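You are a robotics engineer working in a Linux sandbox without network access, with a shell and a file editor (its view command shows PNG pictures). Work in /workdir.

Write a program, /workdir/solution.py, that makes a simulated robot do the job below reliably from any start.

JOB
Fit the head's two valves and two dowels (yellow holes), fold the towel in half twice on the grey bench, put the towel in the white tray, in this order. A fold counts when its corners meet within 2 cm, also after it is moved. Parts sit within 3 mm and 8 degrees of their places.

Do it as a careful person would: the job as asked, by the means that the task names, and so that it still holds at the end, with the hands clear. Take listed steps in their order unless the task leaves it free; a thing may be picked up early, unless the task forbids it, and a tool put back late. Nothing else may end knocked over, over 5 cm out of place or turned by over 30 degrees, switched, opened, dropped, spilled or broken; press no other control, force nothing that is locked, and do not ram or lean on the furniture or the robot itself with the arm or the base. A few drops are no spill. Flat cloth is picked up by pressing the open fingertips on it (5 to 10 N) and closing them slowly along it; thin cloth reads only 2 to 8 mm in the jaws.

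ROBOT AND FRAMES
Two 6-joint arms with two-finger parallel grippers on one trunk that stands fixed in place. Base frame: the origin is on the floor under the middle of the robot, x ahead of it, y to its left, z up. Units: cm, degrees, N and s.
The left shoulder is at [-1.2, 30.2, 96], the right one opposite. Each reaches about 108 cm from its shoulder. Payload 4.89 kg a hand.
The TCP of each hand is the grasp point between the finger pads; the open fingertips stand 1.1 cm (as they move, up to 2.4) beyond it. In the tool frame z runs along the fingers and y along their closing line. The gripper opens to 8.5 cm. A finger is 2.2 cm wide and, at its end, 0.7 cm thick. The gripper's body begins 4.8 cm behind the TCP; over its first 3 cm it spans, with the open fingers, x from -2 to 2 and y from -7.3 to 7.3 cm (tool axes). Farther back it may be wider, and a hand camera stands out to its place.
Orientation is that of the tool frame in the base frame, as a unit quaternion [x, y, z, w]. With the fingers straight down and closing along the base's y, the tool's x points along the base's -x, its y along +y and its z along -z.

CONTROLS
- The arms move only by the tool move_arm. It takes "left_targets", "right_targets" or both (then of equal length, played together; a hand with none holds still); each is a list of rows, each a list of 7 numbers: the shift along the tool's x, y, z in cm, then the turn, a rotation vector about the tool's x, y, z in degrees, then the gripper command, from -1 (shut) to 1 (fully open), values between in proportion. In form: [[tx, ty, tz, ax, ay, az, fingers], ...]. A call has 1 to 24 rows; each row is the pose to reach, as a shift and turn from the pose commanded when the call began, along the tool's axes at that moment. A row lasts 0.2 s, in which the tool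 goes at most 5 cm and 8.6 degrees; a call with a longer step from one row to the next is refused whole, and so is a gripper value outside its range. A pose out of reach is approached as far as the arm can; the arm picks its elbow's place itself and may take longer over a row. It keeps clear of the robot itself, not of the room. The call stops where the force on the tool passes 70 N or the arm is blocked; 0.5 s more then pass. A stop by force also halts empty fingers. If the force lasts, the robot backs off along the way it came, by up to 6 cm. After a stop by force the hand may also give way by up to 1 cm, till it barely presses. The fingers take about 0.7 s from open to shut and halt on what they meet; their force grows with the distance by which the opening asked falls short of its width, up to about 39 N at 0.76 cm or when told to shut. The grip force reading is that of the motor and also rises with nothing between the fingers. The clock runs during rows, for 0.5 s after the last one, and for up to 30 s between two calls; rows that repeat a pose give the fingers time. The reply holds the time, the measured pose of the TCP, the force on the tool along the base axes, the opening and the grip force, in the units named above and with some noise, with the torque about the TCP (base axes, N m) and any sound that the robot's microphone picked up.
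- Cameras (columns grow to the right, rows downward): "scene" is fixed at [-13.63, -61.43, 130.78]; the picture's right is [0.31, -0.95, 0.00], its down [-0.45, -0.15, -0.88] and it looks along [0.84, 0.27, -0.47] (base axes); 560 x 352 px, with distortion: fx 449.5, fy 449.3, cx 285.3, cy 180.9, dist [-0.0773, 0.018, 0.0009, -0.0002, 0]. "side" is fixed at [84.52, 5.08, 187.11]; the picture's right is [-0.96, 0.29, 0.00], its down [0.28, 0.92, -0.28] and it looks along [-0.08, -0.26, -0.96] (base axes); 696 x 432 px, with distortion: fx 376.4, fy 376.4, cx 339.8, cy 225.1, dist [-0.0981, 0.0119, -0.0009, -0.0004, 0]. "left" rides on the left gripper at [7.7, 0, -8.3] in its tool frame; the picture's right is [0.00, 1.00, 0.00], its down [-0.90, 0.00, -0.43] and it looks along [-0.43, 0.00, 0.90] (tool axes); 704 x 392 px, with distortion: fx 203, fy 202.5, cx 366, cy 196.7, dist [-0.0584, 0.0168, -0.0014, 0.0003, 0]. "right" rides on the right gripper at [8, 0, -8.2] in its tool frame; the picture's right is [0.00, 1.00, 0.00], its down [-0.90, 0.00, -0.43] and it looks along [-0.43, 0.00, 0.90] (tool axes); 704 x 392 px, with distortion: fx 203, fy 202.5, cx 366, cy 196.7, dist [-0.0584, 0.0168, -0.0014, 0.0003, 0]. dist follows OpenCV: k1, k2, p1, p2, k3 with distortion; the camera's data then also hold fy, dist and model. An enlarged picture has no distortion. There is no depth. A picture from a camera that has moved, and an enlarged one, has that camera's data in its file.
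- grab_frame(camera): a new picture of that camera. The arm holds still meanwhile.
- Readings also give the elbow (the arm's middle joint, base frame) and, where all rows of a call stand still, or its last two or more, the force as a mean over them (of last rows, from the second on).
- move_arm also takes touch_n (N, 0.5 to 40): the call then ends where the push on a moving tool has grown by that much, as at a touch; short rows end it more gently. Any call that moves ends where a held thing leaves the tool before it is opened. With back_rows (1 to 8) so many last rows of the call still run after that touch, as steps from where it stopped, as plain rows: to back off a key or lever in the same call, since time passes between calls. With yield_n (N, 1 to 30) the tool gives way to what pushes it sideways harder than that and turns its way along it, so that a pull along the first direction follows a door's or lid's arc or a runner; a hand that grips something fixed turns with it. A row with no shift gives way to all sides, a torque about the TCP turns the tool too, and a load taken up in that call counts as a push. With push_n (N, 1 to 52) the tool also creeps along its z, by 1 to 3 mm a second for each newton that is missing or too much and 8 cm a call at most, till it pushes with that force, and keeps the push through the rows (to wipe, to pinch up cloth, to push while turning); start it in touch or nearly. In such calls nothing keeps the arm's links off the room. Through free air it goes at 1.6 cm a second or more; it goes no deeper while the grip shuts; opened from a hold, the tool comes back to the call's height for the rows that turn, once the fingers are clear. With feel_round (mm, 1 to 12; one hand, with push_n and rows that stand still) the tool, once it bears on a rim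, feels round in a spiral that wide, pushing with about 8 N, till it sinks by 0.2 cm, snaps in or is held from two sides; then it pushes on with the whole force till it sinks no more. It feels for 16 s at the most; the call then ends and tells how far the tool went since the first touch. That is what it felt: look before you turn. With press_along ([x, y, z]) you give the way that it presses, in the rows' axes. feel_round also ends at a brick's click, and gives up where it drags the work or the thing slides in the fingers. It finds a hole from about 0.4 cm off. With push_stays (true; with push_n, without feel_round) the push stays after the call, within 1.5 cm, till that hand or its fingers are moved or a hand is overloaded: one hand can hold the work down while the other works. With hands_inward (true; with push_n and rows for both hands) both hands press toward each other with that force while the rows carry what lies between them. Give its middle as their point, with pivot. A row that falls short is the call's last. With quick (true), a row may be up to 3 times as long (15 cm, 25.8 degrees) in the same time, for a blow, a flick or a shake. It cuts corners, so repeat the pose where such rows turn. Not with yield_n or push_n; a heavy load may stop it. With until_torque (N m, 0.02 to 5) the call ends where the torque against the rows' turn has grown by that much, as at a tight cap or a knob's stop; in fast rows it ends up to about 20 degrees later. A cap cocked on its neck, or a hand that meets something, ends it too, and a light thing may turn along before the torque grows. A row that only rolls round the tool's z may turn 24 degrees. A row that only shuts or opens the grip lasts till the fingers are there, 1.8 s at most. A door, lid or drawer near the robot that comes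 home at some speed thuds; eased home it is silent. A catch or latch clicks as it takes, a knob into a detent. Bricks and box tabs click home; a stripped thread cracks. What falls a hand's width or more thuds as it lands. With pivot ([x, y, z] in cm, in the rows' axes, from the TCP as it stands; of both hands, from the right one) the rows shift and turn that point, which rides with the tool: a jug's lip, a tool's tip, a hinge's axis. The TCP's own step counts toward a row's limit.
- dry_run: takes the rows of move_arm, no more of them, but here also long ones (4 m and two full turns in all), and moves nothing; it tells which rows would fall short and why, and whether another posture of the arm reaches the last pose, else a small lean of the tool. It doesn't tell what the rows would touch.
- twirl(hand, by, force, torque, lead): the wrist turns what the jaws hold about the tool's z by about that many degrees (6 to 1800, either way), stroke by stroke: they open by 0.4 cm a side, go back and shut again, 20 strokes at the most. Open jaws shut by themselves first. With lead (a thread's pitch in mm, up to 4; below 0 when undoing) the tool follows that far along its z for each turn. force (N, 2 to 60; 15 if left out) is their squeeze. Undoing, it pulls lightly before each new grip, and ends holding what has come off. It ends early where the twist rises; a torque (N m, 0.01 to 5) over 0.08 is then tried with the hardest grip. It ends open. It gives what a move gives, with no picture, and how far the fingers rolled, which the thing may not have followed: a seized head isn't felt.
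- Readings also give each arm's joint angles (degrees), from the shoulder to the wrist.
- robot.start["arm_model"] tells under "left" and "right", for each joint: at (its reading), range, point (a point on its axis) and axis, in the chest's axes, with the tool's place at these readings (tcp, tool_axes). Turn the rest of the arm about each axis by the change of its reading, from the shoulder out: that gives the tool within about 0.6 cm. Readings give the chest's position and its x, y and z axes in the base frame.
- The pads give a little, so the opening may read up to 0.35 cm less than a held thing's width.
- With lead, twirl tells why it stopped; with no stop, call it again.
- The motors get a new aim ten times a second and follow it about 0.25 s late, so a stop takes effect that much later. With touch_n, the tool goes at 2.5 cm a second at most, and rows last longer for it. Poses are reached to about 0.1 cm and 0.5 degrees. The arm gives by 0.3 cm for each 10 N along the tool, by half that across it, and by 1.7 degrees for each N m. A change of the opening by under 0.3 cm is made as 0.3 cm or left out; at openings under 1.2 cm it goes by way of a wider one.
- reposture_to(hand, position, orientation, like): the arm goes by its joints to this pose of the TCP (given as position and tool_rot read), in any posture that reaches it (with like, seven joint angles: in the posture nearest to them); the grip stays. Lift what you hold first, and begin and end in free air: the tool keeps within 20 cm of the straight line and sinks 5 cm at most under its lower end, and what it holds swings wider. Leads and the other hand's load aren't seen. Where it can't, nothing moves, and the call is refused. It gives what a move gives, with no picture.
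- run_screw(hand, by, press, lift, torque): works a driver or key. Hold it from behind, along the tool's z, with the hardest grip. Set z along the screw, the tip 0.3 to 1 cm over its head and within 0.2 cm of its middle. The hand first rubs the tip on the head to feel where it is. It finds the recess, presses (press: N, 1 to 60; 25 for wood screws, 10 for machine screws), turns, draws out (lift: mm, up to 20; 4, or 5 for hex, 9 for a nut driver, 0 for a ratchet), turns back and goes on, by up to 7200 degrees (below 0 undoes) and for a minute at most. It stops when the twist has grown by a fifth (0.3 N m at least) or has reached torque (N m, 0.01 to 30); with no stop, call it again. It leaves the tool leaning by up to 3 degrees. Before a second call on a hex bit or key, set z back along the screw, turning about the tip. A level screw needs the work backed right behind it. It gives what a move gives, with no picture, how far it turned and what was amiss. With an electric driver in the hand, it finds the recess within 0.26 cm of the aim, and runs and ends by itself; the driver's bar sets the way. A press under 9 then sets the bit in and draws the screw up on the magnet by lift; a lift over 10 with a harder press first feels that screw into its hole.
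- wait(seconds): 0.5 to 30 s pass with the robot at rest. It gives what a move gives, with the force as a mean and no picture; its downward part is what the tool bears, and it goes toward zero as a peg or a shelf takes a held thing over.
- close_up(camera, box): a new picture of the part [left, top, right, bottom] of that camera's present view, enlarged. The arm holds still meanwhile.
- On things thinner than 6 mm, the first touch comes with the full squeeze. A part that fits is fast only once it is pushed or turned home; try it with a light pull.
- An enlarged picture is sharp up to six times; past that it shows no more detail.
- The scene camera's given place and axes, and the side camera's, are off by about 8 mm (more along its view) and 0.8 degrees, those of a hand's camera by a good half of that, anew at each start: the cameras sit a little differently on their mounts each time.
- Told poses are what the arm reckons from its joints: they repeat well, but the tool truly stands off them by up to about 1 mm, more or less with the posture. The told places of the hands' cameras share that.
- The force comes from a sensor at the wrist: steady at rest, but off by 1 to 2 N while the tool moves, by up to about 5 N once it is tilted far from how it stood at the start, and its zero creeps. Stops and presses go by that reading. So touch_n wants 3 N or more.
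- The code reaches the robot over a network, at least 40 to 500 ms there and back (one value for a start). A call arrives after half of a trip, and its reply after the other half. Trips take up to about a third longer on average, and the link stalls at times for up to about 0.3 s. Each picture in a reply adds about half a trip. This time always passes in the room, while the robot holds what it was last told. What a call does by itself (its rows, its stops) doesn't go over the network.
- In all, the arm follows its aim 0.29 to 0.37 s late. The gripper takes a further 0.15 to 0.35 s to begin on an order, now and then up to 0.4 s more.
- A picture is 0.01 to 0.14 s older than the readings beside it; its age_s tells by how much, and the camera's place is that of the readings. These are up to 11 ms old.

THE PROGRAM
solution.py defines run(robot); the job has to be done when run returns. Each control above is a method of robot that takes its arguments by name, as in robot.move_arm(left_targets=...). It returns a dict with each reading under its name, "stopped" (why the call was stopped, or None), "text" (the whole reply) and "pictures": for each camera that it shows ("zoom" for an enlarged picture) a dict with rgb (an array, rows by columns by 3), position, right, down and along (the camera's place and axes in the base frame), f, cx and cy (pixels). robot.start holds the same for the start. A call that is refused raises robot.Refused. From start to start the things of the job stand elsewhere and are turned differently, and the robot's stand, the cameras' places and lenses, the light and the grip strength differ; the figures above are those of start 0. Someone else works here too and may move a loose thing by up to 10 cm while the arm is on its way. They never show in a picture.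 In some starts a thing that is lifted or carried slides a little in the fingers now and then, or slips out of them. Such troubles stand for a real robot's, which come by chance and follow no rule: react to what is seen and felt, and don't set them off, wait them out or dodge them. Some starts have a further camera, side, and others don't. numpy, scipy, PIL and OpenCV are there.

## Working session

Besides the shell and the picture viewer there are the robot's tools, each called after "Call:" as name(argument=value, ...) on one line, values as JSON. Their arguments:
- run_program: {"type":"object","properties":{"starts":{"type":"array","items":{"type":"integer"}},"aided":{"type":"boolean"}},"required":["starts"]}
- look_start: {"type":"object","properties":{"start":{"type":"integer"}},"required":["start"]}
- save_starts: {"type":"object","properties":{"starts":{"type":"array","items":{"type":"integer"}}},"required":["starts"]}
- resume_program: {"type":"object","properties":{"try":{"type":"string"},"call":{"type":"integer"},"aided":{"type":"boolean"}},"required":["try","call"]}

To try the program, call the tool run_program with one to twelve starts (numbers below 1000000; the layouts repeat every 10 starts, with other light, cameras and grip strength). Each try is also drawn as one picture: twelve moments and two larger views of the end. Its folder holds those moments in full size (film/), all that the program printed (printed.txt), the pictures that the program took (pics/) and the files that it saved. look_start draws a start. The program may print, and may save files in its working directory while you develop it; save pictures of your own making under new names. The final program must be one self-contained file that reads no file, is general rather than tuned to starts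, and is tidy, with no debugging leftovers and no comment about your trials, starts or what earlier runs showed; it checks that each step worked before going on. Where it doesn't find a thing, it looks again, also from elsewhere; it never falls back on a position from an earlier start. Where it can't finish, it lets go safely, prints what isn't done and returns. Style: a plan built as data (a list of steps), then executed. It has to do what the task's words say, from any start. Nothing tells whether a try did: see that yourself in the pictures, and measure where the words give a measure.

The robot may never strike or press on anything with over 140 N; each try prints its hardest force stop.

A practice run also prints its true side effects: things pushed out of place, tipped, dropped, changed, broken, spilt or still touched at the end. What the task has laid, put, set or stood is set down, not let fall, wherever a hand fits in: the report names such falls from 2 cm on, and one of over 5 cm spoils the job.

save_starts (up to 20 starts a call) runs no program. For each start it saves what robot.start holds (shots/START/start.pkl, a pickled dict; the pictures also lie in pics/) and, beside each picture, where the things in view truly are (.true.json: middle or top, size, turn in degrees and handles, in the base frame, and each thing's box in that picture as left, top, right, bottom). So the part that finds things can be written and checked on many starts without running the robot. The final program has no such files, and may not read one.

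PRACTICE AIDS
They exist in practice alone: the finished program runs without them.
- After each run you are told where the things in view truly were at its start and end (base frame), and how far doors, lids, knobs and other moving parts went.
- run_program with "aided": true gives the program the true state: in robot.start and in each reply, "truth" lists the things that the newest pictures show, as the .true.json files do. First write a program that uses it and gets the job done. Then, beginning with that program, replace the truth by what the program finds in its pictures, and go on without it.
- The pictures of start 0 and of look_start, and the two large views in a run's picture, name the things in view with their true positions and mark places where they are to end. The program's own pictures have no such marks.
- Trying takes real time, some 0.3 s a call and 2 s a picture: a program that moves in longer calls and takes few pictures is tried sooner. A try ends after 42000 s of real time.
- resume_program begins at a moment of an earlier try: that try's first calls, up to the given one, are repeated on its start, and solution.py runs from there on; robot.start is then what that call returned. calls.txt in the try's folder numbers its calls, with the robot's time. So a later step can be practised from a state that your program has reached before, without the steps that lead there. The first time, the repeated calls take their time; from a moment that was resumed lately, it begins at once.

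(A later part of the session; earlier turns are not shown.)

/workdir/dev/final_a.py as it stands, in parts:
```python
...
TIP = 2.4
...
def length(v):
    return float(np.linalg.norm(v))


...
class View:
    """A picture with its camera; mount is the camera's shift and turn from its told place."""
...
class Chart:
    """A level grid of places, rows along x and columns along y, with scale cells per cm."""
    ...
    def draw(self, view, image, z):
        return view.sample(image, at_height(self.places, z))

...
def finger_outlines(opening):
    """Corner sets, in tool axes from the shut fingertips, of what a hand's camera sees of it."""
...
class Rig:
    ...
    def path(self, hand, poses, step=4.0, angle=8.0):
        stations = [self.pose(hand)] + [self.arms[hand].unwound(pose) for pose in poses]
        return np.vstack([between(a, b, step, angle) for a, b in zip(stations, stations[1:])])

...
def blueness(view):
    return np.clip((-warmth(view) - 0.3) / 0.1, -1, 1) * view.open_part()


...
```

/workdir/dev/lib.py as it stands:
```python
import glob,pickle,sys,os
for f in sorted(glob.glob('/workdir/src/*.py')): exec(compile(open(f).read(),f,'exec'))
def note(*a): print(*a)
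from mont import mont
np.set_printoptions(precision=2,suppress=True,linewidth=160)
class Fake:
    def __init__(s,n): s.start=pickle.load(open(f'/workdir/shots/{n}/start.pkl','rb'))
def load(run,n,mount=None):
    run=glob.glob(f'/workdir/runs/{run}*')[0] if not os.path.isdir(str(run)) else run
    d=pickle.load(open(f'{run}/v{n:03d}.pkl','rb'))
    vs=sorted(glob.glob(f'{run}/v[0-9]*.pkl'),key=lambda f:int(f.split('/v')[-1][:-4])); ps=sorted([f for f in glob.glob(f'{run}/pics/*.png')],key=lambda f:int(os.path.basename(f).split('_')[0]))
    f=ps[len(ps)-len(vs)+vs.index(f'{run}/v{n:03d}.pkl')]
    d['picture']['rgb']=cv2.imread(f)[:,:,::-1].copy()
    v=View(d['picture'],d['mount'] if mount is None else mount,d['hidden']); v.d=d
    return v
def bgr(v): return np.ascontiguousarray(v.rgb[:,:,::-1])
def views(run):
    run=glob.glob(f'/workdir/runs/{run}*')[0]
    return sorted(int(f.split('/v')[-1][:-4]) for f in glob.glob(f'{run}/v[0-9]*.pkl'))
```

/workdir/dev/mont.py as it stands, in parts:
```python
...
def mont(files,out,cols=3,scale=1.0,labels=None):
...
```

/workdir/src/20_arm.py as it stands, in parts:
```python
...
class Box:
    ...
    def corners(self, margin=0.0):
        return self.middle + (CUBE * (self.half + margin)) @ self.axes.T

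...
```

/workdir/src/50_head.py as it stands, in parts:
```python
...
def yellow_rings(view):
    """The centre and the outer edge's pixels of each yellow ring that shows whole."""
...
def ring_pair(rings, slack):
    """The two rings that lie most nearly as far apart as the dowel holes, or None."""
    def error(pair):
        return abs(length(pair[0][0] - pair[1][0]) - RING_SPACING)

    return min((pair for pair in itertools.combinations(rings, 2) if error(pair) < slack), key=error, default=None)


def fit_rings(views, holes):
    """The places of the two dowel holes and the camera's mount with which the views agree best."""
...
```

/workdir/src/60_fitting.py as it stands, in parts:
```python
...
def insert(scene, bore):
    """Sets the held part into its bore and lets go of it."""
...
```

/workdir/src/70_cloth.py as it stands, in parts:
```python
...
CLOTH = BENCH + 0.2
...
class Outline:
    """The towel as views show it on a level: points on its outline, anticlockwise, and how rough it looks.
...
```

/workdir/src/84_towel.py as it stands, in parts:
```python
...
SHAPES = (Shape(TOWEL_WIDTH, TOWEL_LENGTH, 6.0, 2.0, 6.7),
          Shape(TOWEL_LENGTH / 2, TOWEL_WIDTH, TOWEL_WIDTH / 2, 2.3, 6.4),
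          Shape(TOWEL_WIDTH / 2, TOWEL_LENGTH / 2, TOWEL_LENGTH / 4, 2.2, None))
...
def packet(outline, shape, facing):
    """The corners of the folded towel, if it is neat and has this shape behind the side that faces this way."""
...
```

Call:
run_program(starts=[200,201,202,203,204,205,206,207,208,209,210,211])

```text
start 200: the program ran to its end; ended at 926 s after 418 calls; force stops 0; side effects: none; picture: runs/100_start200/film.png
truly, at the start (base frame, cm): scraped cylinder head middle [69.5, -38.2, 78.0], turned -144.0 degrees; big lapped valve middle [66.7, -69.8, 73.8], turned 112.0 degrees; small lapped valve middle [75.7, -69.7, 73.7], turned 166.0 degrees; dowel sleeve middle [63.4, -57.9, 77.6], turned -94.0 degrees; dowel sleeve middle [63.1, -61.3, 77.6], turned -94.0 degrees; towel middle [84.3, -5.0, 74.8], its own corners [[82.3, -8.0, 73.1], [85.6, -15.5, 75.6], [96.4, -8.4, 73.1], [78.0, 8.6, 73.1]], 30% lying open; grey bench top [83.5, -28.8, 73.0], turned -90.0 degrees; white tray top [96.5, -58.4, 73.4], turned -89.0 degrees; valve block middle [68.0, -59.9, 75.2], turned -94.0 degrees
truly, at the end (base frame, cm): scraped cylinder head middle [69.5, -37.7, 78.0], turned -147.0 degrees; big lapped valve middle [69.0, -38.0, 77.8], turned 9.0 degrees; small lapped valve middle [67.6, -35.3, 77.7], turned -61.0 degrees; dowel sleeve middle [64.2, -34.9, 83.2], turned -46.0 degrees; dowel sleeve middle [72.6, -38.4, 83.2], turned -66.0 degrees; towel middle [96.3, -58.0, 73.7], its own corners [[104.1, -48.4, 73.9], [103.8, -48.7, 73.5], [104.7, -49.1, 73.5], [104.5, -48.7, 73.9]], 27% lying open; grey bench top [83.5, -28.8, 73.0], turned -90.0 degrees; white tray top [96.5, -58.4, 73.4], turned -89.0 degrees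; valve block middle [68.0, -59.9, 75.2], turned -94.0 degrees

start 201: the program ran to its end; ended at 1633 s after 749 calls; force stops 0; side effects: none; picture: runs/100_start201/film.png
truly, at the start (base frame, cm): scraped cylinder head middle [69.0, -43.2, 78.0], turned 30.0 degrees; big lapped valve middle [77.9, -66.5, 73.8], turned 117.0 degrees; small lapped valve middle [64.7, -70.2, 73.7], turned 1.0 degrees; dowel sleeve middle [63.5, -61.9, 77.6], turned -124.0 degrees; dowel sleeve middle [61.6, -64.7, 77.6], turned -124.0 degrees; towel middle [80.6, -11.6, 74.8], its own corners [[75.5, -13.7, 73.1], [86.4, -21.8, 76.5], [88.4, -14.0, 73.1], [75.3, 2.6, 73.1]], 31% lying open; grey bench top [83.4, -28.8, 73.0], turned -90.0 degrees; white tray top [96.6, -51.7, 73.4], turned -88.0 degrees
truly, at the end (base frame, cm): scraped cylinder head middle [69.2, -43.1, 78.0], turned 28.0 degrees; big lapped valve middle [69.7, -42.9, 77.8], turned -30.0 degrees; small lapped valve middle [71.0, -45.6, 77.7], turned -97.0 degrees; dowel sleeve middle [66.2, -42.2, 83.2], turned -91.0 degrees; dowel sleeve middle [74.2, -46.2, 83.2], turned -136.0 degrees; towel middle [96.1, -51.3, 73.8], its own corners [[102.8, -41.1, 73.5], [103.0, -41.3, 74.1], [103.5, -41.4, 73.8], [103.4, -41.5, 73.5]], 26% lying open; grey bench top [83.4, -28.8, 73.0], turned -90.0 degrees; white tray top [96.6, -51.7, 73.4], turned -88.0 degrees; valve block middle [68.6, -64.1, 75.2], turned -124.0 degrees
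set the second valve into its guide: the hand has no room at the small valve
spread the towel: the towel's near edge does not lie flat
fold the towel in half again: the towel's corners do not meet
fold the towel in half again: the towel has to be laid out anew
fold the towel in half: the towel has to be laid out anew
spread the towel: the towel does not lie open
spread the towel: the towel lay too far back for the hands
spread the towel: the towel's near edge does not lie flat
spread the towel: the towel's near edge does not lie flat

start 202: the program ran to its end; ended at 952 s after 449 calls; force stops 0; side effects: none; picture: runs/100_start202/film.png
truly, at the start (base frame, cm): scraped cylinder head middle [67.6, -44.4, 78.0], turned 116.0 degrees; big lapped valve middle [80.9, -67.0, 73.8], turned -42.0 degrees; small lapped valve middle [57.9, -70.1, 73.4], turned 103.0 degrees; dowel sleeve middle [69.0, -61.5, 77.6], turned -89.0 degrees; dowel sleeve middle [69.1, -64.9, 77.6], turned -89.0 degrees; towel middle [80.0, -12.6, 75.0], its own corners [[78.7, -17.0, 73.1], [86.2, -21.5, 74.8], [89.7, -5.8, 73.1], [68.3, 0.0, 73.1]], 33% lying open; grey bench top [83.4, -28.8, 73.0], turned -90.0 degrees; white tray top [95.7, -53.8, 73.4], turned -90.0 degrees; valve block middle [73.8, -63.1, 75.2], turned -89.0 degrees
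truly, at the end (base frame, cm): scraped cylinder head middle [67.6, -44.4, 78.0], turned 116.0 degrees; big lapped valve middle [67.4, -43.9, 77.7], turned -67.0 degrees; small lapped valve middle [70.2, -42.8, 77.7], turned 76.0 degrees; dowel sleeve middle [66.5, -47.4, 83.2], turned -178.0 degrees; dowel sleeve middle [70.9, -39.5, 83.2], turned -161.0 degrees; towel middle [95.0, -53.6, 73.7], its own corners [[101.5, -43.3, 74.1], [101.8, -43.5, 73.5], [102.0, -43.7, 73.9], [102.0, -43.6, 74.0]], 26% lying open; grey bench top [83.4, -28.8, 73.0], turned -90.0 degrees; white tray top [95.7, -53.8, 73.4], turned -90.0 degrees; valve block middle [73.8, -63.1, 75.2], turned -89.0 degrees

start 203: the program ran to its end; ended at 954 s after 460 calls; force stops 0; side effects: none; picture: runs/100_start203/film.png
truly, at the start (base frame, cm): scraped cylinder head middle [72.7, -37.9, 78.0], turned -70.0 degrees; big lapped valve middle [72.6, -72.2, 73.8], turned -55.0 degrees; small lapped valve middle [71.4, -58.5, 73.7], turned 133.0 degrees; dowel sleeve middle [61.5, -53.4, 77.6], turned -90.0 degrees; dowel sleeve middle [61.5, -56.8, 77.6], turned -90.0 degrees; towel middle [77.8, -14.3, 74.7], its own corners [[75.9, -19.8, 73.1], [87.4, -20.1, 76.1], [87.9, -2.1, 73.5], [63.0, -10.3, 73.1]], 34% lying open; grey bench top [83.4, -28.8, 73.0], turned -90.0 degrees; white tray top [95.7, -53.8, 73.4], turned -90.0 degrees; valve block middle [66.3, -55.1, 75.2], turned -90.0 degrees
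truly, at the end (base frame, cm): scraped cylinder head middle [72.5, -37.9, 78.0], turned -71.0 degrees; big lapped valve middle [72.7, -38.5, 77.7], turned 91.0 degrees; small lapped valve middle [69.8, -39.3, 77.7], turned -45.0 degrees; dowel sleeve middle [68.6, -42.5, 83.2], turned -151.0 degrees; dowel sleeve middle [73.9, -35.0, 83.2], turned -90.0 degrees; towel middle [95.3, -53.4, 73.8], its own corners [[102.1, -43.3, 74.2], [102.8, -43.8, 73.5], [103.0, -44.0, 73.7], [102.5, -43.5, 74.0]], 26% lying open; grey bench top [83.4, -28.8, 73.0], turned -90.0 degrees; white tray top [95.7, -53.8, 73.4], turned -90.0 degrees; valve block middle [66.3, -55.1, 75.2], turned -90.0 degrees

start 204: the program ran to its end; ended at 2134 s after 925 calls; force stops 0; side effects: none; picture: runs/100_start204/film.png
truly, at the start (base frame, cm): scraped cylinder head middle [68.7, -32.7, 78.0], turned 25.0 degrees; big lapped valve middle [78.5, -69.7, 73.8], turned 129.0 degrees; small lapped valve middle [70.9, -66.8, 73.7], turned -114.0 degrees; dowel sleeve middle [66.5, -54.1, 77.6], turned -72.0 degrees; dowel sleeve middle [67.5, -57.3, 77.6], turned -72.0 degrees; towel middle [80.1, -4.1, 75.0], its own corners [[80.7, -8.8, 73.1], [91.7, -9.0, 76.1], [86.3, 2.3, 73.1], [65.4, 0.1, 73.1]], 32% lying open; grey bench top [83.4, -28.8, 73.0], turned -90.0 degrees; white tray top [96.7, -55.9, 73.4], turned -91.0 degrees; valve block middle [71.6, -54.3, 75.2], turned -72.0 degrees
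truly, at the end (base frame, cm): scraped cylinder head middle [68.8, -32.7, 78.0], turned 25.0 degrees; big lapped valve middle [69.3, -32.5, 77.7], turned 179.0 degrees; small lapped valve middle [70.4, -35.3, 77.7], turned -24.0 degrees; dowel sleeve middle [73.6, -36.1, 83.2], turned -5.0 degrees; dowel sleeve middle [65.8, -31.6, 83.2], turned 48.0 degrees; towel middle [96.5, -56.7, 73.8], its own corners [[105.1, -48.0, 73.5], [104.4, -47.3, 73.7], [104.2, -47.0, 74.1], [103.3, -47.2, 73.5]], 26% lying open; grey bench top [83.4, -28.8, 73.0], turned -90.0 degrees; white tray top [96.7, -55.9, 73.4], turned -91.0 degrees; valve block middle [71.6, -54.3, 75.2], turned -72.0 degrees
set the second valve into its guide: no part is where one seemed to be
spread the towel: the towel's near edge does not lie flat
spread the towel: the towel's near edge does not lie flat
fold the towel in half again: the towel's corners do not meet
fold the towel in half again: the towel has to be laid out anew
fold the towel in half: the towel has to be laid out anew
spread the towel: the towel does not lie open
spread the towel: the towel lay too far back for the hands
spread the towel: the towel's near edge does not lie flat
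fold the towel in half again: the towel's corners do not meet
fold the towel in half again: the towel has to be laid out anew
fold the towel in half: the towel has to be laid out anew
spread the towel: the towel does not lie open
spread the towel: the towel's near edge does not lie flat
spread the towel: the towel's near edge does not lie flat

start 205: the program ran to its end; ended at 3206 s after 1437 calls; force stops 0; side effects: none; picture: runs/100_start205/film.png
truly, at the start (base frame, cm): scraped cylinder head middle [75.7, -48.3, 78.0], turned -90.0 degrees; big lapped valve middle [60.9, -47.3, 73.8], turned -162.0 degrees; small lapped valve middle [92.4, -68.5, 73.7], turned -175.0 degrees; dowel sleeve middle [64.6, -63.1, 77.6], turned -101.0 degrees; dowel sleeve middle [63.9, -66.5, 77.6], turned -101.0 degrees; towel middle [83.0, -3.6, 74.7], its own corners [[80.9, -6.7, 73.1], [88.9, -13.1, 75.4], [98.5, -2.0, 73.2], [74.7, 9.6, 73.1]], 31% lying open; grey bench top [83.4, -28.8, 73.0], turned -90.0 degrees; white tray top [95.9, -47.5, 73.4], turned -90.0 degrees; valve block middle [69.0, -65.7, 75.2], turned -101.0 degrees
truly, at the end (base frame, cm): scraped cylinder head middle [75.5, -48.3, 78.0], turned -90.0 degrees; big lapped valve middle [75.5, -48.8, 77.8], turned 66.0 degrees; small lapped valve middle [72.5, -48.7, 77.7], turned -37.0 degrees; dowel sleeve middle [77.8, -46.0, 83.2], turned -165.0 degrees; towel middle [92.4, -7.9, 75.4], its own corners [[97.2, -15.9, 74.6], [91.2, -1.7, 77.0], [80.4, -4.1, 73.5], [82.8, -10.5, 73.5]], 21% lying open; grey bench top [83.4, -28.8, 73.0], turned -90.0 degrees; white tray top [79.9, -5.1, 73.4], turned -96.0 degrees; valve block middle [69.0, -65.7, 75.2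], turned -101.0 degrees
set the first valve into its guide: the views of the yellow holes disagree
spread the towel: the towel's near edge does not lie flat
spread the towel: the towel's near edge does not lie flat
spread the towel: the towel's near edge does not lie flat
spread the towel: the towel's near edge does not lie flat
spread the towel: the towel's near edge does not lie flat
spread the towel: the towel's near edge does not lie flat
spread the towel: the towel's near edge does not lie flat
spread the towel: the towel's near edge does not lie flat
spread the towel: the towel's near edge does not lie flat
spread the towel: the towel's near edge does not lie flat
spread the towel: the towel's near edge does not lie flat
fold the towel in half again: the towel's corners do not meet
fold the towel in half again: the towel has to be laid out anew
fold the towel in half: the towel has to be laid out anew
spread the towel: the towel does not lie open
spread the towel: the towel does not lie open
spread the towel: the towel does not lie open
spread the towel: the towel does not lie open
spread the towel: the towel lay too far back for the hands
spread the towel: the towel's near edge does not lie flat
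spread the towel: the towel lay too far back for the hands
spread the towel: the towel's near edge does not lie flat
spread the towel: the towel's near edge does not lie flat
spread the towel: the towel's near edge does not lie flat
put the towel in the tray: the towel's corners do not meet
put the towel in the tray: the towel has to be laid out anew
fold the towel in half again: the towel has to be laid out anew
fold the towel in half: the towel has to be laid out anew
spread the towel: the towel lay too far back for the hands
spread the towel: the towel does not lie open
spread the towel: the towel does not lie open
spread the towel: the towel lay too far back for the hands
spread the towel: the towel does not lie open
spread the towel: the towel does not lie open
spread the towel: the towel does not lie open
not done: spread the towel
not done: fold the towel in half
not done: fold the towel in half again
not done: put the towel in the tray

start 206: the program ran to its end; ended at 1765 s after 712 calls; force stops 0; side effects: none; picture: runs/100_start206/film.png
truly, at the start (base frame, cm): scraped cylinder head middle [70.4, -42.0, 78.0], turned -14.0 degrees; big lapped valve middle [76.3, -59.1, 73.8], turned -70.0 degrees; small lapped valve middle [62.7, -59.8, 73.7], turned 86.0 degrees; dowel sleeve middle [68.7, -65.1, 77.6], turned -93.0 degrees; dowel sleeve middle [68.5, -68.5, 77.6], turned -93.0 degrees; towel middle [76.1, -12.8, 74.9], its own corners [[75.7, -16.2, 73.1], [83.9, -20.7, 75.8], [84.2, -5.9, 73.1], [63.2, -5.2, 73.1]], 29% lying open; grey bench top [83.4, -28.8, 73.0], turned -90.0 degrees; white tray top [94.6, -52.8, 73.4], turned -91.0 degrees; valve block middle [73.4, -67.1, 75.2], turned -93.0 degrees
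truly, at the end (base frame, cm): scraped cylinder head middle [71.2, -41.9, 78.0], turned -16.0 degrees; big lapped valve middle [71.7, -42.1, 77.8], turned 144.0 degrees; small lapped valve middle [70.8, -45.0, 77.7], turned -64.0 degrees; dowel sleeve middle [72.7, -47.7, 83.2], turned -162.0 degrees; dowel sleeve middle [69.6, -39.1, 83.2], turned 27.0 degrees; towel middle [94.3, -52.9, 73.8], its own corners [[101.4, -42.9, 74.0], [101.8, -43.4, 73.5], [102.2, -43.6, 73.9], [101.9, -43.1, 73.9]], 27% lying open; grey bench top [83.4, -28.8, 73.0], turned -90.0 degrees; white tray top [94.6, -52.8, 73.4], turned -91.0 degrees; valve block middle [73.4, -67.1, 75.2], turned -93.0 degrees
set the first valve into its guide: the hand has no room at the small valve
set the first valve into its guide: no part is where one seemed to be
set the second valve into its guide: the hand has no room at the big valve
set the second valve into its guide: the hand has no room at the big valve
set the second valve into its guide: the big valve is not in the fingers
spread the towel: the towel's near edge does not lie flat
spread the towel: the towel's near edge does not lie flat

start 207: the program ran to its end; ended at 1771 s after 763 calls; force stops 0; side effects: none; picture: runs/100_start207/film.png
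truly, at the start (base frame, cm): scraped cylinder head middle [69.0, -36.9, 78.0], turned 57.0 degrees; big lapped valve middle [82.4, -61.4, 73.8], turned 4.0 degrees; small lapped valve middle [69.1, -55.0, 73.7], turned -34.0 degrees; dowel sleeve middle [64.0, -64.8, 77.6], turned -79.0 degrees; dowel sleeve middle [64.6, -68.1, 77.6], turned -79.0 degrees; towel middle [85.4, -5.6, 74.7], its own corners [[84.4, -10.0, 73.1], [90.6, -15.5, 75.3], [91.8, -2.9, 73.4], [73.1, 5.1, 73.1]], 33% lying open; grey bench top [83.5, -28.8, 73.0], turned -90.0 degrees; white tray top [97.1, -55.2, 73.4], turned -90.0 degrees; valve block middle [69.0, -65.6, 75.2], turned -79.0 degrees
truly, at the end (base frame, cm): scraped cylinder head middle [69.1, -36.9, 78.0], turned 57.0 degrees; big lapped valve middle [69.4, -36.5, 77.8], turned -120.0 degrees; small lapped valve middle [71.8, -38.3, 77.7], turned 37.0 degrees; dowel sleeve middle [65.9, -37.6, 83.2], turned -79.0 degrees; dowel sleeve middle [75.0, -37.3, 83.2], turned -59.0 degrees; towel middle [97.0, -55.5, 73.8], its own corners [[104.1, -45.9, 74.5], [104.6, -46.1, 73.5], [105.1, -46.3, 73.7], [104.6, -45.9, 73.8]], 26% lying open; grey bench top [83.5, -28.8, 73.0], turned -90.0 degrees; white tray top [97.1, -55.2, 73.4], turned -90.0 degrees; valve block middle [69.0, -65.6, 75.2], turned -79.0 degrees
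spread the towel: the left hand has lost the towel
spread the towel: the towel does not lie open
spread the towel: the towel's near edge does not lie flat
spread the towel: the towel does not lie open
spread the towel: the towel does not lie open
spread the towel: the towel does not lie open
spread the towel: the towel lay too far back for the hands
spread the towel: the towel's near edge does not lie flat
spread the towel: the towel's near edge does not lie flat
fold the towel in half: the fingers missed the towel

start 208: the program ran to its end; ended at 954 s after 458 calls; force stops 0; side effects: none; picture: runs/100_start208/film.png
truly, at the start (base frame, cm): scraped cylinder head middle [71.2, -43.4, 78.0], turned -162.0 degrees; big lapped valve middle [63.7, -71.4, 73.8], turned 120.0 degrees; small lapped valve middle [57.3, -61.9, 73.3], turned 70.0 degrees; dowel sleeve middle [71.7, -60.0, 77.6], turned -95.0 degrees; dowel sleeve middle [71.4, -63.4, 77.6], turned -95.0 degrees; towel middle [72.9, -8.4, 74.8], its own corners [[71.3, -12.4, 73.1], [81.4, -16.8, 75.7], [85.6, -1.4, 73.1], [61.6, 1.9, 73.1]], 33% lying open; grey bench top [83.4, -28.8, 73.0], turned -90.0 degrees; white tray top [96.8, -51.6, 73.4], turned -92.0 degrees
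truly, at the end (base frame, cm): scraped cylinder head middle [71.3, -42.5, 78.0], turned -168.0 degrees; big lapped valve middle [70.7, -42.5, 77.7], turned -12.0 degrees; small lapped valve middle [70.3, -39.5, 77.7], turned -51.0 degrees; dowel sleeve middle [74.0, -44.2, 83.2], turned -87.0 degrees; dowel sleeve middle [67.3, -38.1, 83.2], turned -107.0 degrees; towel middle [96.7, -51.6, 73.8], its own corners [[104.6, -42.1, 74.0], [103.9, -42.2, 73.5], [105.3, -42.7, 73.7], [104.5, -42.4, 73.8]], 26% lying open; grey bench top [83.4, -28.8, 73.0], turned -90.0 degrees; white tray top [96.8, -51.6, 73.4], turned -92.0 degrees; valve block middle [76.3, -62.2, 75.2], turned -95.0 degrees
set the first valve into its guide: the right hand did not arrive (stopped in row 15 (right hand): the held thing left the tool; the commanded pose is now the measured one)

start 209: the program ran to its end; ended at 859 s after 428 calls; force stops 0; side effects: none; picture: runs/100_start209/film.png
truly, at the start (base frame, cm): scraped cylinder head middle [68.0, -43.0, 78.0], turned 64.0 degrees; big lapped valve middle [67.8, -70.5, 73.8], turned -82.0 degrees; small lapped valve middle [78.0, -64.7, 73.7], turned 173.0 degrees; dowel sleeve middle [64.4, -61.2, 77.6], turned -82.0 degrees; dowel sleeve middle [64.8, -64.6, 77.6], turned -82.0 degrees; towel middle [79.3, -6.9, 74.7], its own corners [[78.3, -9.4, 73.1], [84.6, -16.0, 75.9], [92.5, -3.9, 73.1], [70.6, 5.3, 73.1]], 31% lying open; grey bench top [83.5, -28.8, 73.0], turned -90.0 degrees; white tray top [96.1, -48.6, 73.4], turned -89.0 degrees
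truly, at the end (base frame, cm): scraped cylinder head middle [67.9, -42.8, 78.0], turned 64.0 degrees; big lapped valve middle [68.1, -42.4, 77.7], turned -67.0 degrees; small lapped valve middle [70.8, -43.9, 77.7], turned 37.0 degrees; dowel sleeve middle [73.8, -42.4, 83.2], turned -82.0 degrees; dowel sleeve middle [64.9, -43.9, 83.2], turned 47.0 degrees; towel middle [95.5, -48.2, 73.8], its own corners [[102.1, -37.8, 74.0], [102.1, -38.2, 73.5], [102.6, -38.2, 73.6], [102.4, -38.1, 74.0]], 27% lying open; grey bench top [83.5, -28.8, 73.0], turned -90.0 degrees; white tray top [96.1, -48.6, 73.4], turned -89.0 degrees; valve block middle [69.3, -62.3, 75.2], turned -82.0 degrees

start 210: the program ran to its end; ended at 952 s after 401 calls; force stops 0; side effects: none; picture: runs/100_start210/film.png
truly, at the start (base frame, cm): scraped cylinder head middle [69.5, -38.2, 78.0], turned -144.0 degrees; big lapped valve middle [66.7, -69.8, 73.8], turned 112.0 degrees; small lapped valve middle [75.7, -69.7, 73.7], turned 166.0 degrees; dowel sleeve middle [63.4, -57.9, 77.6], turned -94.0 degrees; dowel sleeve middle [63.1, -61.3, 77.6], turned -94.0 degrees; towel middle [84.3, -5.0, 74.8], its own corners [[82.3, -8.0, 73.1], [85.6, -15.5, 75.6], [96.4, -8.4, 73.1], [78.0, 8.6, 73.1]], 30% lying open; grey bench top [83.5, -28.8, 73.0], turned -90.0 degrees; white tray top [96.5, -58.4, 73.4], turned -89.0 degrees
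truly, at the end (base frame, cm): scraped cylinder head middle [69.5, -38.1, 78.0], turned -145.0 degrees; big lapped valve middle [69.1, -38.5, 77.7], turned 9.0 degrees; small lapped valve middle [67.4, -35.8, 77.7], turned -137.0 degrees; dowel sleeve middle [72.6, -38.7, 83.2], turned -96.0 degrees; dowel sleeve middle [64.1, -35.6, 83.2], turned -49.0 degrees; towel middle [96.2, -59.0, 73.8], its own corners [[103.2, -48.9, 73.9], [103.4, -49.4, 73.5], [103.7, -49.5, 73.6], [104.0, -49.3, 73.9]], 26% lying open; grey bench top [83.5, -28.8, 73.0], turned -90.0 degrees; white tray top [96.5, -58.4, 73.4], turned -89.0 degrees; valve block middle [68.0, -59.9, 75.2], turned -94.0 degrees

start 211: the program ran to its end; ended at 1671 s after 722 calls; force stops 0; side effects: none; picture: runs/100_start211/film.png
truly, at the start (base frame, cm): scraped cylinder head middle [69.0, -43.2, 78.0], turned 30.0 degrees; big lapped valve middle [77.9, -66.5, 73.8], turned 117.0 degrees; small lapped valve middle [64.7, -70.2, 73.7], turned 1.0 degrees; dowel sleeve middle [63.5, -61.9, 77.6], turned -124.0 degrees; dowel sleeve middle [61.6, -64.7, 77.6], turned -124.0 degrees; towel middle [80.6, -11.6, 74.8], its own corners [[75.5, -13.7, 73.1], [86.4, -21.8, 76.5], [88.4, -14.0, 73.1], [75.3, 2.6, 73.1]], 31% lying open; grey bench top [83.5, -28.8, 73.0], turned -90.0 degrees; white tray top [96.6, -51.7, 73.4], turned -88.0 degrees; valve block middle [66.5, -66.1, 75.2], turned -124.0 degrees
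truly, at the end (base frame, cm): scraped cylinder head middle [69.6, -35.4, 78.0], turned 32.0 degrees; big lapped valve middle [70.1, -35.2, 77.7], turned -32.0 degrees; small lapped valve middle [71.6, -37.8, 77.7], turned 153.0 degrees; dowel sleeve middle [66.5, -34.7, 83.2], turned -46.0 degrees; dowel sleeve middle [74.9, -38.2, 83.2], turned -113.0 degrees; towel middle [96.4, -51.1, 73.7], its own corners [[104.0, -41.4, 74.2], [104.0, -41.5, 73.8], [103.4, -41.3, 73.7], [103.3, -41.1, 74.2]], 27% lying open; grey bench top [83.5, -28.8, 73.0], turned -90.0 degrees; white tray top [96.7, -51.7, 73.4], turned -88.0 degrees; valve block middle [68.6, -63.9, 75.2], turned -124.0 degrees
set the first valve into its guide: the hand has no room at the small valve
set the first valve into its guide: the right hand did not arrive (stopped in row 13 (right hand): the held thing left the tool; the commanded pose is now the measured one)
set the second valve into its guide: no part is where one seemed to be
set the second valve into its guide: no part is where one seemed to be
set the second valve into its guide: no part is where one seemed to be
set the second valve into its guide: the hand has no room at the small valve
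spread the towel: the towel's near edge does not lie flat
```

View /workdir/runs/100_start205/film.png

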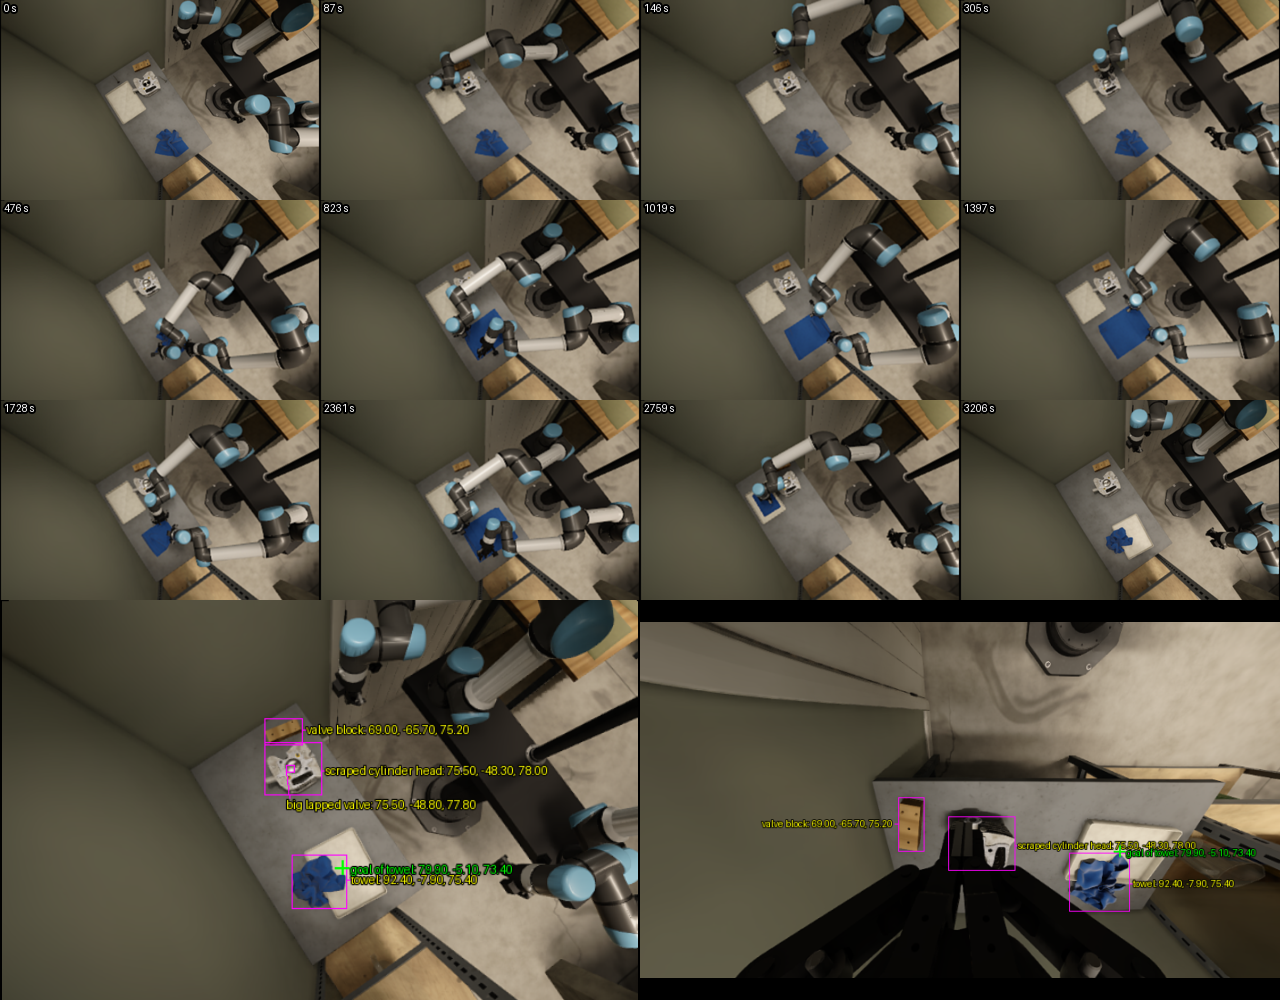

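```bash
cd /workdir; ls runs/100_start205 ; ls runs/100_start205/pics | wc -l; ls runs/100_start205/pics | tail -5; head -5 runs/100_start205/calls.txt; cat runs/100_start205/pics/$(ls runs/100_start205/pics | grep json | tail -1); cat dev/mont.py; head -c 600 runs/100_start205/printed.txt
```

```text
calls.txt
film
film.png
pics
printed.txt
solution.py
776
992_zoom.png
994_zoom.json
994_zoom.png
996_zoom.json
996_zoom.png
1 1.9 s move_arm
2 3.4 s move_arm
3 3.5 s close_up
4 4.8 s move_arm
5 4.9 s close_up
{"position": [84.46, -10.55, 116.35], "right": [-0.4971, -0.8677, 0.003], "down": [-0.7817, 0.4494, 0.4325], "along": [-0.3766, 0.2127, -0.9016], "f": 321.3, "cx": 352.9, "cy": 277.2, "age_s": 0.04}import cv2,sys,numpy as np
def mont(files,out,cols=3,scale=1.0,labels=None):
    ims=[cv2.imread(f) if isinstance(f,str) else f for f in files]
    ims=[cv2.resize(i,None,fx=scale,fy=scale,interpolation=cv2.INTER_AREA if scale<1 else cv2.INTER_CUBIC) for i in ims]
    h=max(i.shape[0] for i in ims); w=max(i.shape[1] for i in ims)
    rows=(len(ims)+cols-1)//cols
    M=np.zeros((rows*h,cols*w,3),np.uint8)
    for k,i in enumerate(ims):
        r,c=divmod(k,cols); M[r*h:r*h+i.shape[0],c*w:c*w+i.shape[1]]=i
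        l=labels[k] if labels else (files[k][-28:] if isinstance(files[k],str) else str(k))
        cv2.putText(M,l,(c*w+3,r*h+12),0,0.4,(0,255,255),1)
    cv2.imwrite(out,M)
if __name__=='__main__':
    mont(sys.argv[4:],sys.argv[1],int(sys.argv[2]),float(sys.argv[3]))
set the first valve into its guide: the views of the yellow holes disagree
spread the towel: the towel's near edge does not lie flat
spread the towel: the towel's near edge does not lie flat
spread the towel: the towel's near edge does not lie flat
spread the towel: the towel's near edge does not lie flat
spread the towel: the towel's near edge does not lie flat
spread the towel: the towel's near edge does not lie flat
spread the towel: the towel's near edge does not lie flat
spread the towel: the towel's near edge does not lie flat
spread the towel: the towel's near edge does not lie flat
spr
```

```bash
cd /workdir && cat > dev/clean.py <<'E'
"""Views of a run of the hook-free program."""
import sys,json; sys.path.insert(0,'/workdir/dev')
from lib import *
import lib
class Run:
    def __init__(s,name):
        s.dir=glob.glob(f'/workdir/runs/{name}*')[0]; s.mount=np.zeros(6)
        s.files={int(os.path.basename(f).split('_')[0]):f for f in glob.glob(s.dir+'/pics/*.png')}; s.ns=sorted(s.files)
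        s.time={int(l.split()[0]):float(l.split()[1]) for l in open(s.dir+'/calls.txt')}
    def kind(s,n): return s.files[n].split('_')[-1][:-4]
    def meta(s,n): return json.load(open(s.files[n][:-3]+'json'))
    def view(s,n,opening=0.0):
        p=s.meta(n); p['rgb']=cv2.imread(s.files[n])[:,:,::-1].copy()
        C=np.array([p[k] for k in ('right','down','along')]).T; T=C@np.array([[0,1,0],[-0.9022,0,-0.4314],[-0.4314,0,0.9022]])
        tip=np.array(p['position'])-T@[8,0,-8.2-TIP]
        return View(p,s.mount,[tip+q@T.T for q in finger_outlines(opening)])
    def calibrate(s,ns):
        vs=[s.view(n) for n in ns]; holes=np.array([c for c,_ in next(filter(None,(ring_pair(yellow_rings(v),1.0) for v in vs)))])
        s.holes,s.mount=fit_rings(vs,holes)
    def triples(s,after=250):
        Z=[n for n in s.ns if s.kind(n)=='zoom' and s.time.get(n,0)>after and 250<s.meta(n)['f']<480 and blueness(s.view(n)).clip(0).mean()>0.02]
        out=[]; k=0
        while k+2<len(Z):
            g=[Z[k]]
            while k+len(g)<len(Z) and Z[k+len(g)]-g[-1]<=4: g.append(Z[k+len(g)])
            out.append(g); k+=len(g)
        return out
E
python3 - <<'E'
import sys; sys.path.insert(0,'/workdir/dev')
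from clean import *
r=Run('100_start205'); print([(n,r.kind(n)[0],round(r.meta(n)['f'])) for n in r.ns[:24]]); print(r.triples())
E
```

```text
[(0, 's', 550), (3, 'z', 332), (5, 'z', 860), (8, 'z', 513), (10, 'z', 516), (12, 'z', 613), (15, 'z', 608), (17, 'z', 544), (21, 'z', 332), (23, 'z', 860), (25, 'z', 513), (27, 'z', 516), (30, 'z', 613), (33, 'z', 613), (35, 'z', 540), (38, 'z', 332), (40, 'z', 332), (43, 'z', 332), (45, 'z', 332), (48, 'z', 332), (50, 'z', 332), (51, 'z', 999), (55, 'z', 682), (58, 'z', 676)]
[[164], [170, 173], [183], [226], [233, 235], [283], [290, 292], [297, 299, 301], [332, 334, 336], [369, 371, 373], [405, 407, 409], [439, 441, 443], [475, 477, 479], [511, 514, 516], [545, 547, 549], [615, 618, 620], [651, 653, 655], [688, 690, 692], [726, 728, 730], [759, 761, 763], [800, 802, 804], [833, 835, 838], [865, 867, 869], [900, 902, 904], [931, 933, 935], [962, 964, 966], [979], [985, 987, 989, 992, 994, 996], [1022, 1024, 1026], [1039], [1045, 1048, 1050, 1053, 1055, 1057], [1086, 1088, 1090], [1119, 1121, 1123], [1152, 1154, 1156], [1189, 1191, 1193], [1229, 1231, 1233], [1263, 1265, 1267, 1269], [1275, 1277], [1305, 1307, 1309], [1328], [1334, 1336], [1341, 1343, 1345], [1369, 1371], [1393, 1395], [1410], [1416, 1418], [1423, 1425, 1427]]
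```

```bash
cd /workdir && cat > /tmp/t12.py <<'E'
import sys; sys.path.insert(0,'/workdir/dev')
from clean import *
r=Run('100_start205')
try: r.calibrate([5,8,10,12,15,17])
except Setback as e: print(e)
r.calibrate([23,25,27,30,33,35])
ims=[];lab=[]
lib.note=lambda *a:None
for g in [g for g in r.triples() if len(g)==3][1:13]:
    o=Outline([r.view(n) for n in g]); cs=[c for c in o.corners() if c.tip[0]<75]
    print(g[0],round(o.openness,2),[(c.tip[:2].round(1).tolist(),round(c.inward),round(c.askew),float(c.reach)) for c in cs], len(cs)==2 and round(length(cs[0].tip-cs[1].tip),2))
    ims.append(np.ascontiguousarray(Chart((52,-30),(100,18),6).draw(r.view(g[1]),bgr(r.view(g[1])),CLOTH))); lab.append(str(g[0]))
mont(ims,'/tmp/m.png',4,1.0,lab)
E
python3 /tmp/t12.py
```

```text
calibrated None 12 [ 72.38 -51.74  76.98 -45.43   3.69  -4.22   4.64  -8.22 -11.01 -14.52] [ 8.47 63.3 ]
the views of the yellow holes disagree
calibrated None 12 [ 70.55 -51.32  77.97 -46.09   0.49   0.14  -0.58   0.28   0.33  -0.23] [0.11 0.35]
332 0.77 [([65.1, -23.4], 55, 3, 27.75), ([61.2, 1.4], -40, 7, 27.75)] 25.18
369 0.74 [([67.4, -24.2], 93, 6, 3.75), ([63.4, 4.0], -46, 2, 27.75)] 28.44
405 0.69 [([65.2, -19.7], 46, 3, 28.25), ([64.4, 5.2], -40, 6, 29.75)] 25.01
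439 0.7 [([64.9, -22.1], 47, 4, 28.0), ([63.8, 2.7], -39, 2, 29.5)] 24.82
475 0.69 [([66.5, -21.8], 45, 5, 28.0), ([65.6, 2.9], -43, 3, 28.25)] 24.78
511 0.72 [([63.1, -21.4], 47, 3, 28.0), ([63.0, 3.7], -44, 5, 28.5)] 25.05
545 0.72 [([64.3, -20.5], 43, 4, 29.0), ([64.9, 4.5], -43, 3, 28.75)] 24.97
615 0.66 [([66.4, -19.7], 51, 2, 27.5), ([64.1, 5.1], -36, 3, 29.0)] 24.93
651 0.7 [([66.4, -23.2], 45, 0, 3.0), ([65.0, 2.6], -33, 2, 30.25)] 25.91
688 0.68 [([66.2, -20.2], 47, 10, 28.25), ([64.2, 4.2], -38, 2, 29.25)] 24.53
726 0.85 [([64.7, -26.6], 57, 0, 2.5), ([63.6, 3.0], -40, 8, 34.75)] 29.58
759 0.79 [([66.0, -25.4], 49, 6, 31.75), ([64.0, 3.5], -39, 1, 33.5)] 28.97
```

View /tmp/m.png

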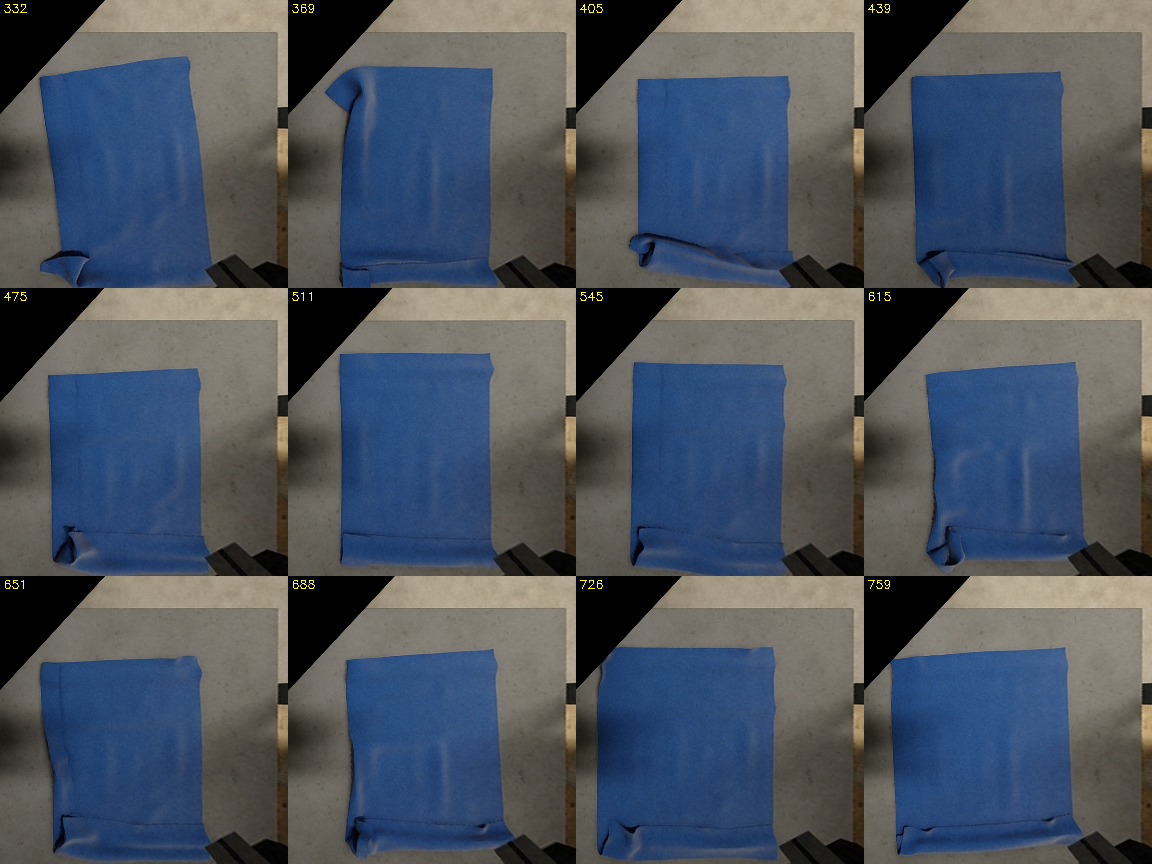

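```bash
cd /workdir && cat > /tmp/t13.py <<'E'
import sys; sys.path.insert(0,'/workdir/dev')
from clean import *
ims=[];lab=[]
def nt(tag,_,*a):
    if tag=='packet': print('   excess',a[1],'ragged %.2f %.2f rumpled %.1f'%a[2:],end=' ')
lib.note=nt
for name in sys.argv[1:]:
    r=Run(name); Z=[n for n in r.ns if r.kind(n)=='zoom']
    for k in (1,8):
        try: r.calibrate([n for n in Z[k:k+6] if r.meta(n)['f']>1.2*r.meta(Z[0])['f']]); break
        except Setback: pass
    for g in [g[-3:] for g in r.triples(350) if len(g)==3]:
        vs=[r.view(n) for n in g]
        try: o=Outline(vs)
        except Setback: continue
        intray=o.middle[1]<-35
        if intray: o=Outline(vs,CLOTH+0.8)
        rect=cv2.minAreaRect(o.points[:,:2].astype(np.float32))
        if o.openness*41.2*29.4/np.prod(rect[1])<0.85 or o.openness>0.56: continue
        folds=2 if o.openness<0.35 else 1
        print(name,g[0],folds,'tray' if intray else '',end='')
        try: packet(o,SHAPES[folds],-90 if intray else 90); print('ok')
        except Setback: print('REJECTED')
        if folds==2:
            m=o.middle[:2]; v=vs[1]
            ims.append(np.ascontiguousarray(Chart(m-13,m+13,10).draw(v,bgr(v),o.middle[2]))); lab.append(f'{name[-3:]} {g[0]}')
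ims=[(255*(i/255)**0.7).astype(np.uint8) for i in ims]
mont(ims,'/tmp/m.png',5,1.0,lab)
E
python3 /tmp/t13.py 100_start205 100_start204 100_start201
```

```text
100_start205 800 1    excess [-0.34  0.02 -0.42  0.48] ragged -0.21 0.30 rumpled 0.0 ok
100_start205 833 2    excess [-0.03 -0.17  0.72  0.28] ragged -0.31 0.19 rumpled 0.0 REJECTED
100_start205 865 2    excess [ 9.58 -6.57  8.57  2.46] ragged -1.46 0.62 rumpled 20.6 REJECTED
100_start205 1229 1    excess [-0.67 -0.18 -0.06  0.52] ragged -0.28 0.31 rumpled 0.0 ok
100_start205 1305 2 tray   excess [-0.57 -0.01  0.6   0.02] ragged -1.52 0.41 rumpled 0.0 REJECTED
100_start205 1341 2    excess [-1.37 -5.57 -4.04 -4.8 ] ragged -0.79 0.95 rumpled 12.8 REJECTED
100_start204 475 1    excess [-0.19  0.06 -0.07  0.45] ragged -0.37 0.38 rumpled 0.0 ok
100_start204 510 2    excess [-0.18 -0.17  0.83  0.3 ] ragged -0.36 0.09 rumpled 0.0 REJECTED
100_start204 545 1    excess [-0.22 -8.7   4.5  -8.43] ragged -0.62 0.96 rumpled 4.8 REJECTED
100_start204 575 1    excess [-0.24 -8.79  4.14 -8.7 ] ragged -0.53 0.98 rumpled 3.2 REJECTED
100_start204 686 1    excess [-0.15 -0.42 -0.28  0.3 ] ragged -0.22 0.19 rumpled 0.0 ok
100_start204 720 2    excess [-0.24  0.18  0.87  0.22] ragged -0.51 0.30 rumpled 0.0 REJECTED
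100_start204 908 1    excess [-0.44 -0.06 -0.27  0.32] ragged -0.23 0.23 rumpled 0.0 ok
100_start201 475 1    excess [-0.55  0.42 -0.28  0.01] ragged -0.33 0.42 rumpled 0.0 ok
100_start201 510 2    excess [0.42 0.27 1.04 0.03] ragged -0.41 0.78 rumpled 0.0 REJECTED
100_start201 726 1    excess [-0.5  -0.19  0.14  0.07] ragged -0.25 0.40 rumpled 0.0 ok
```

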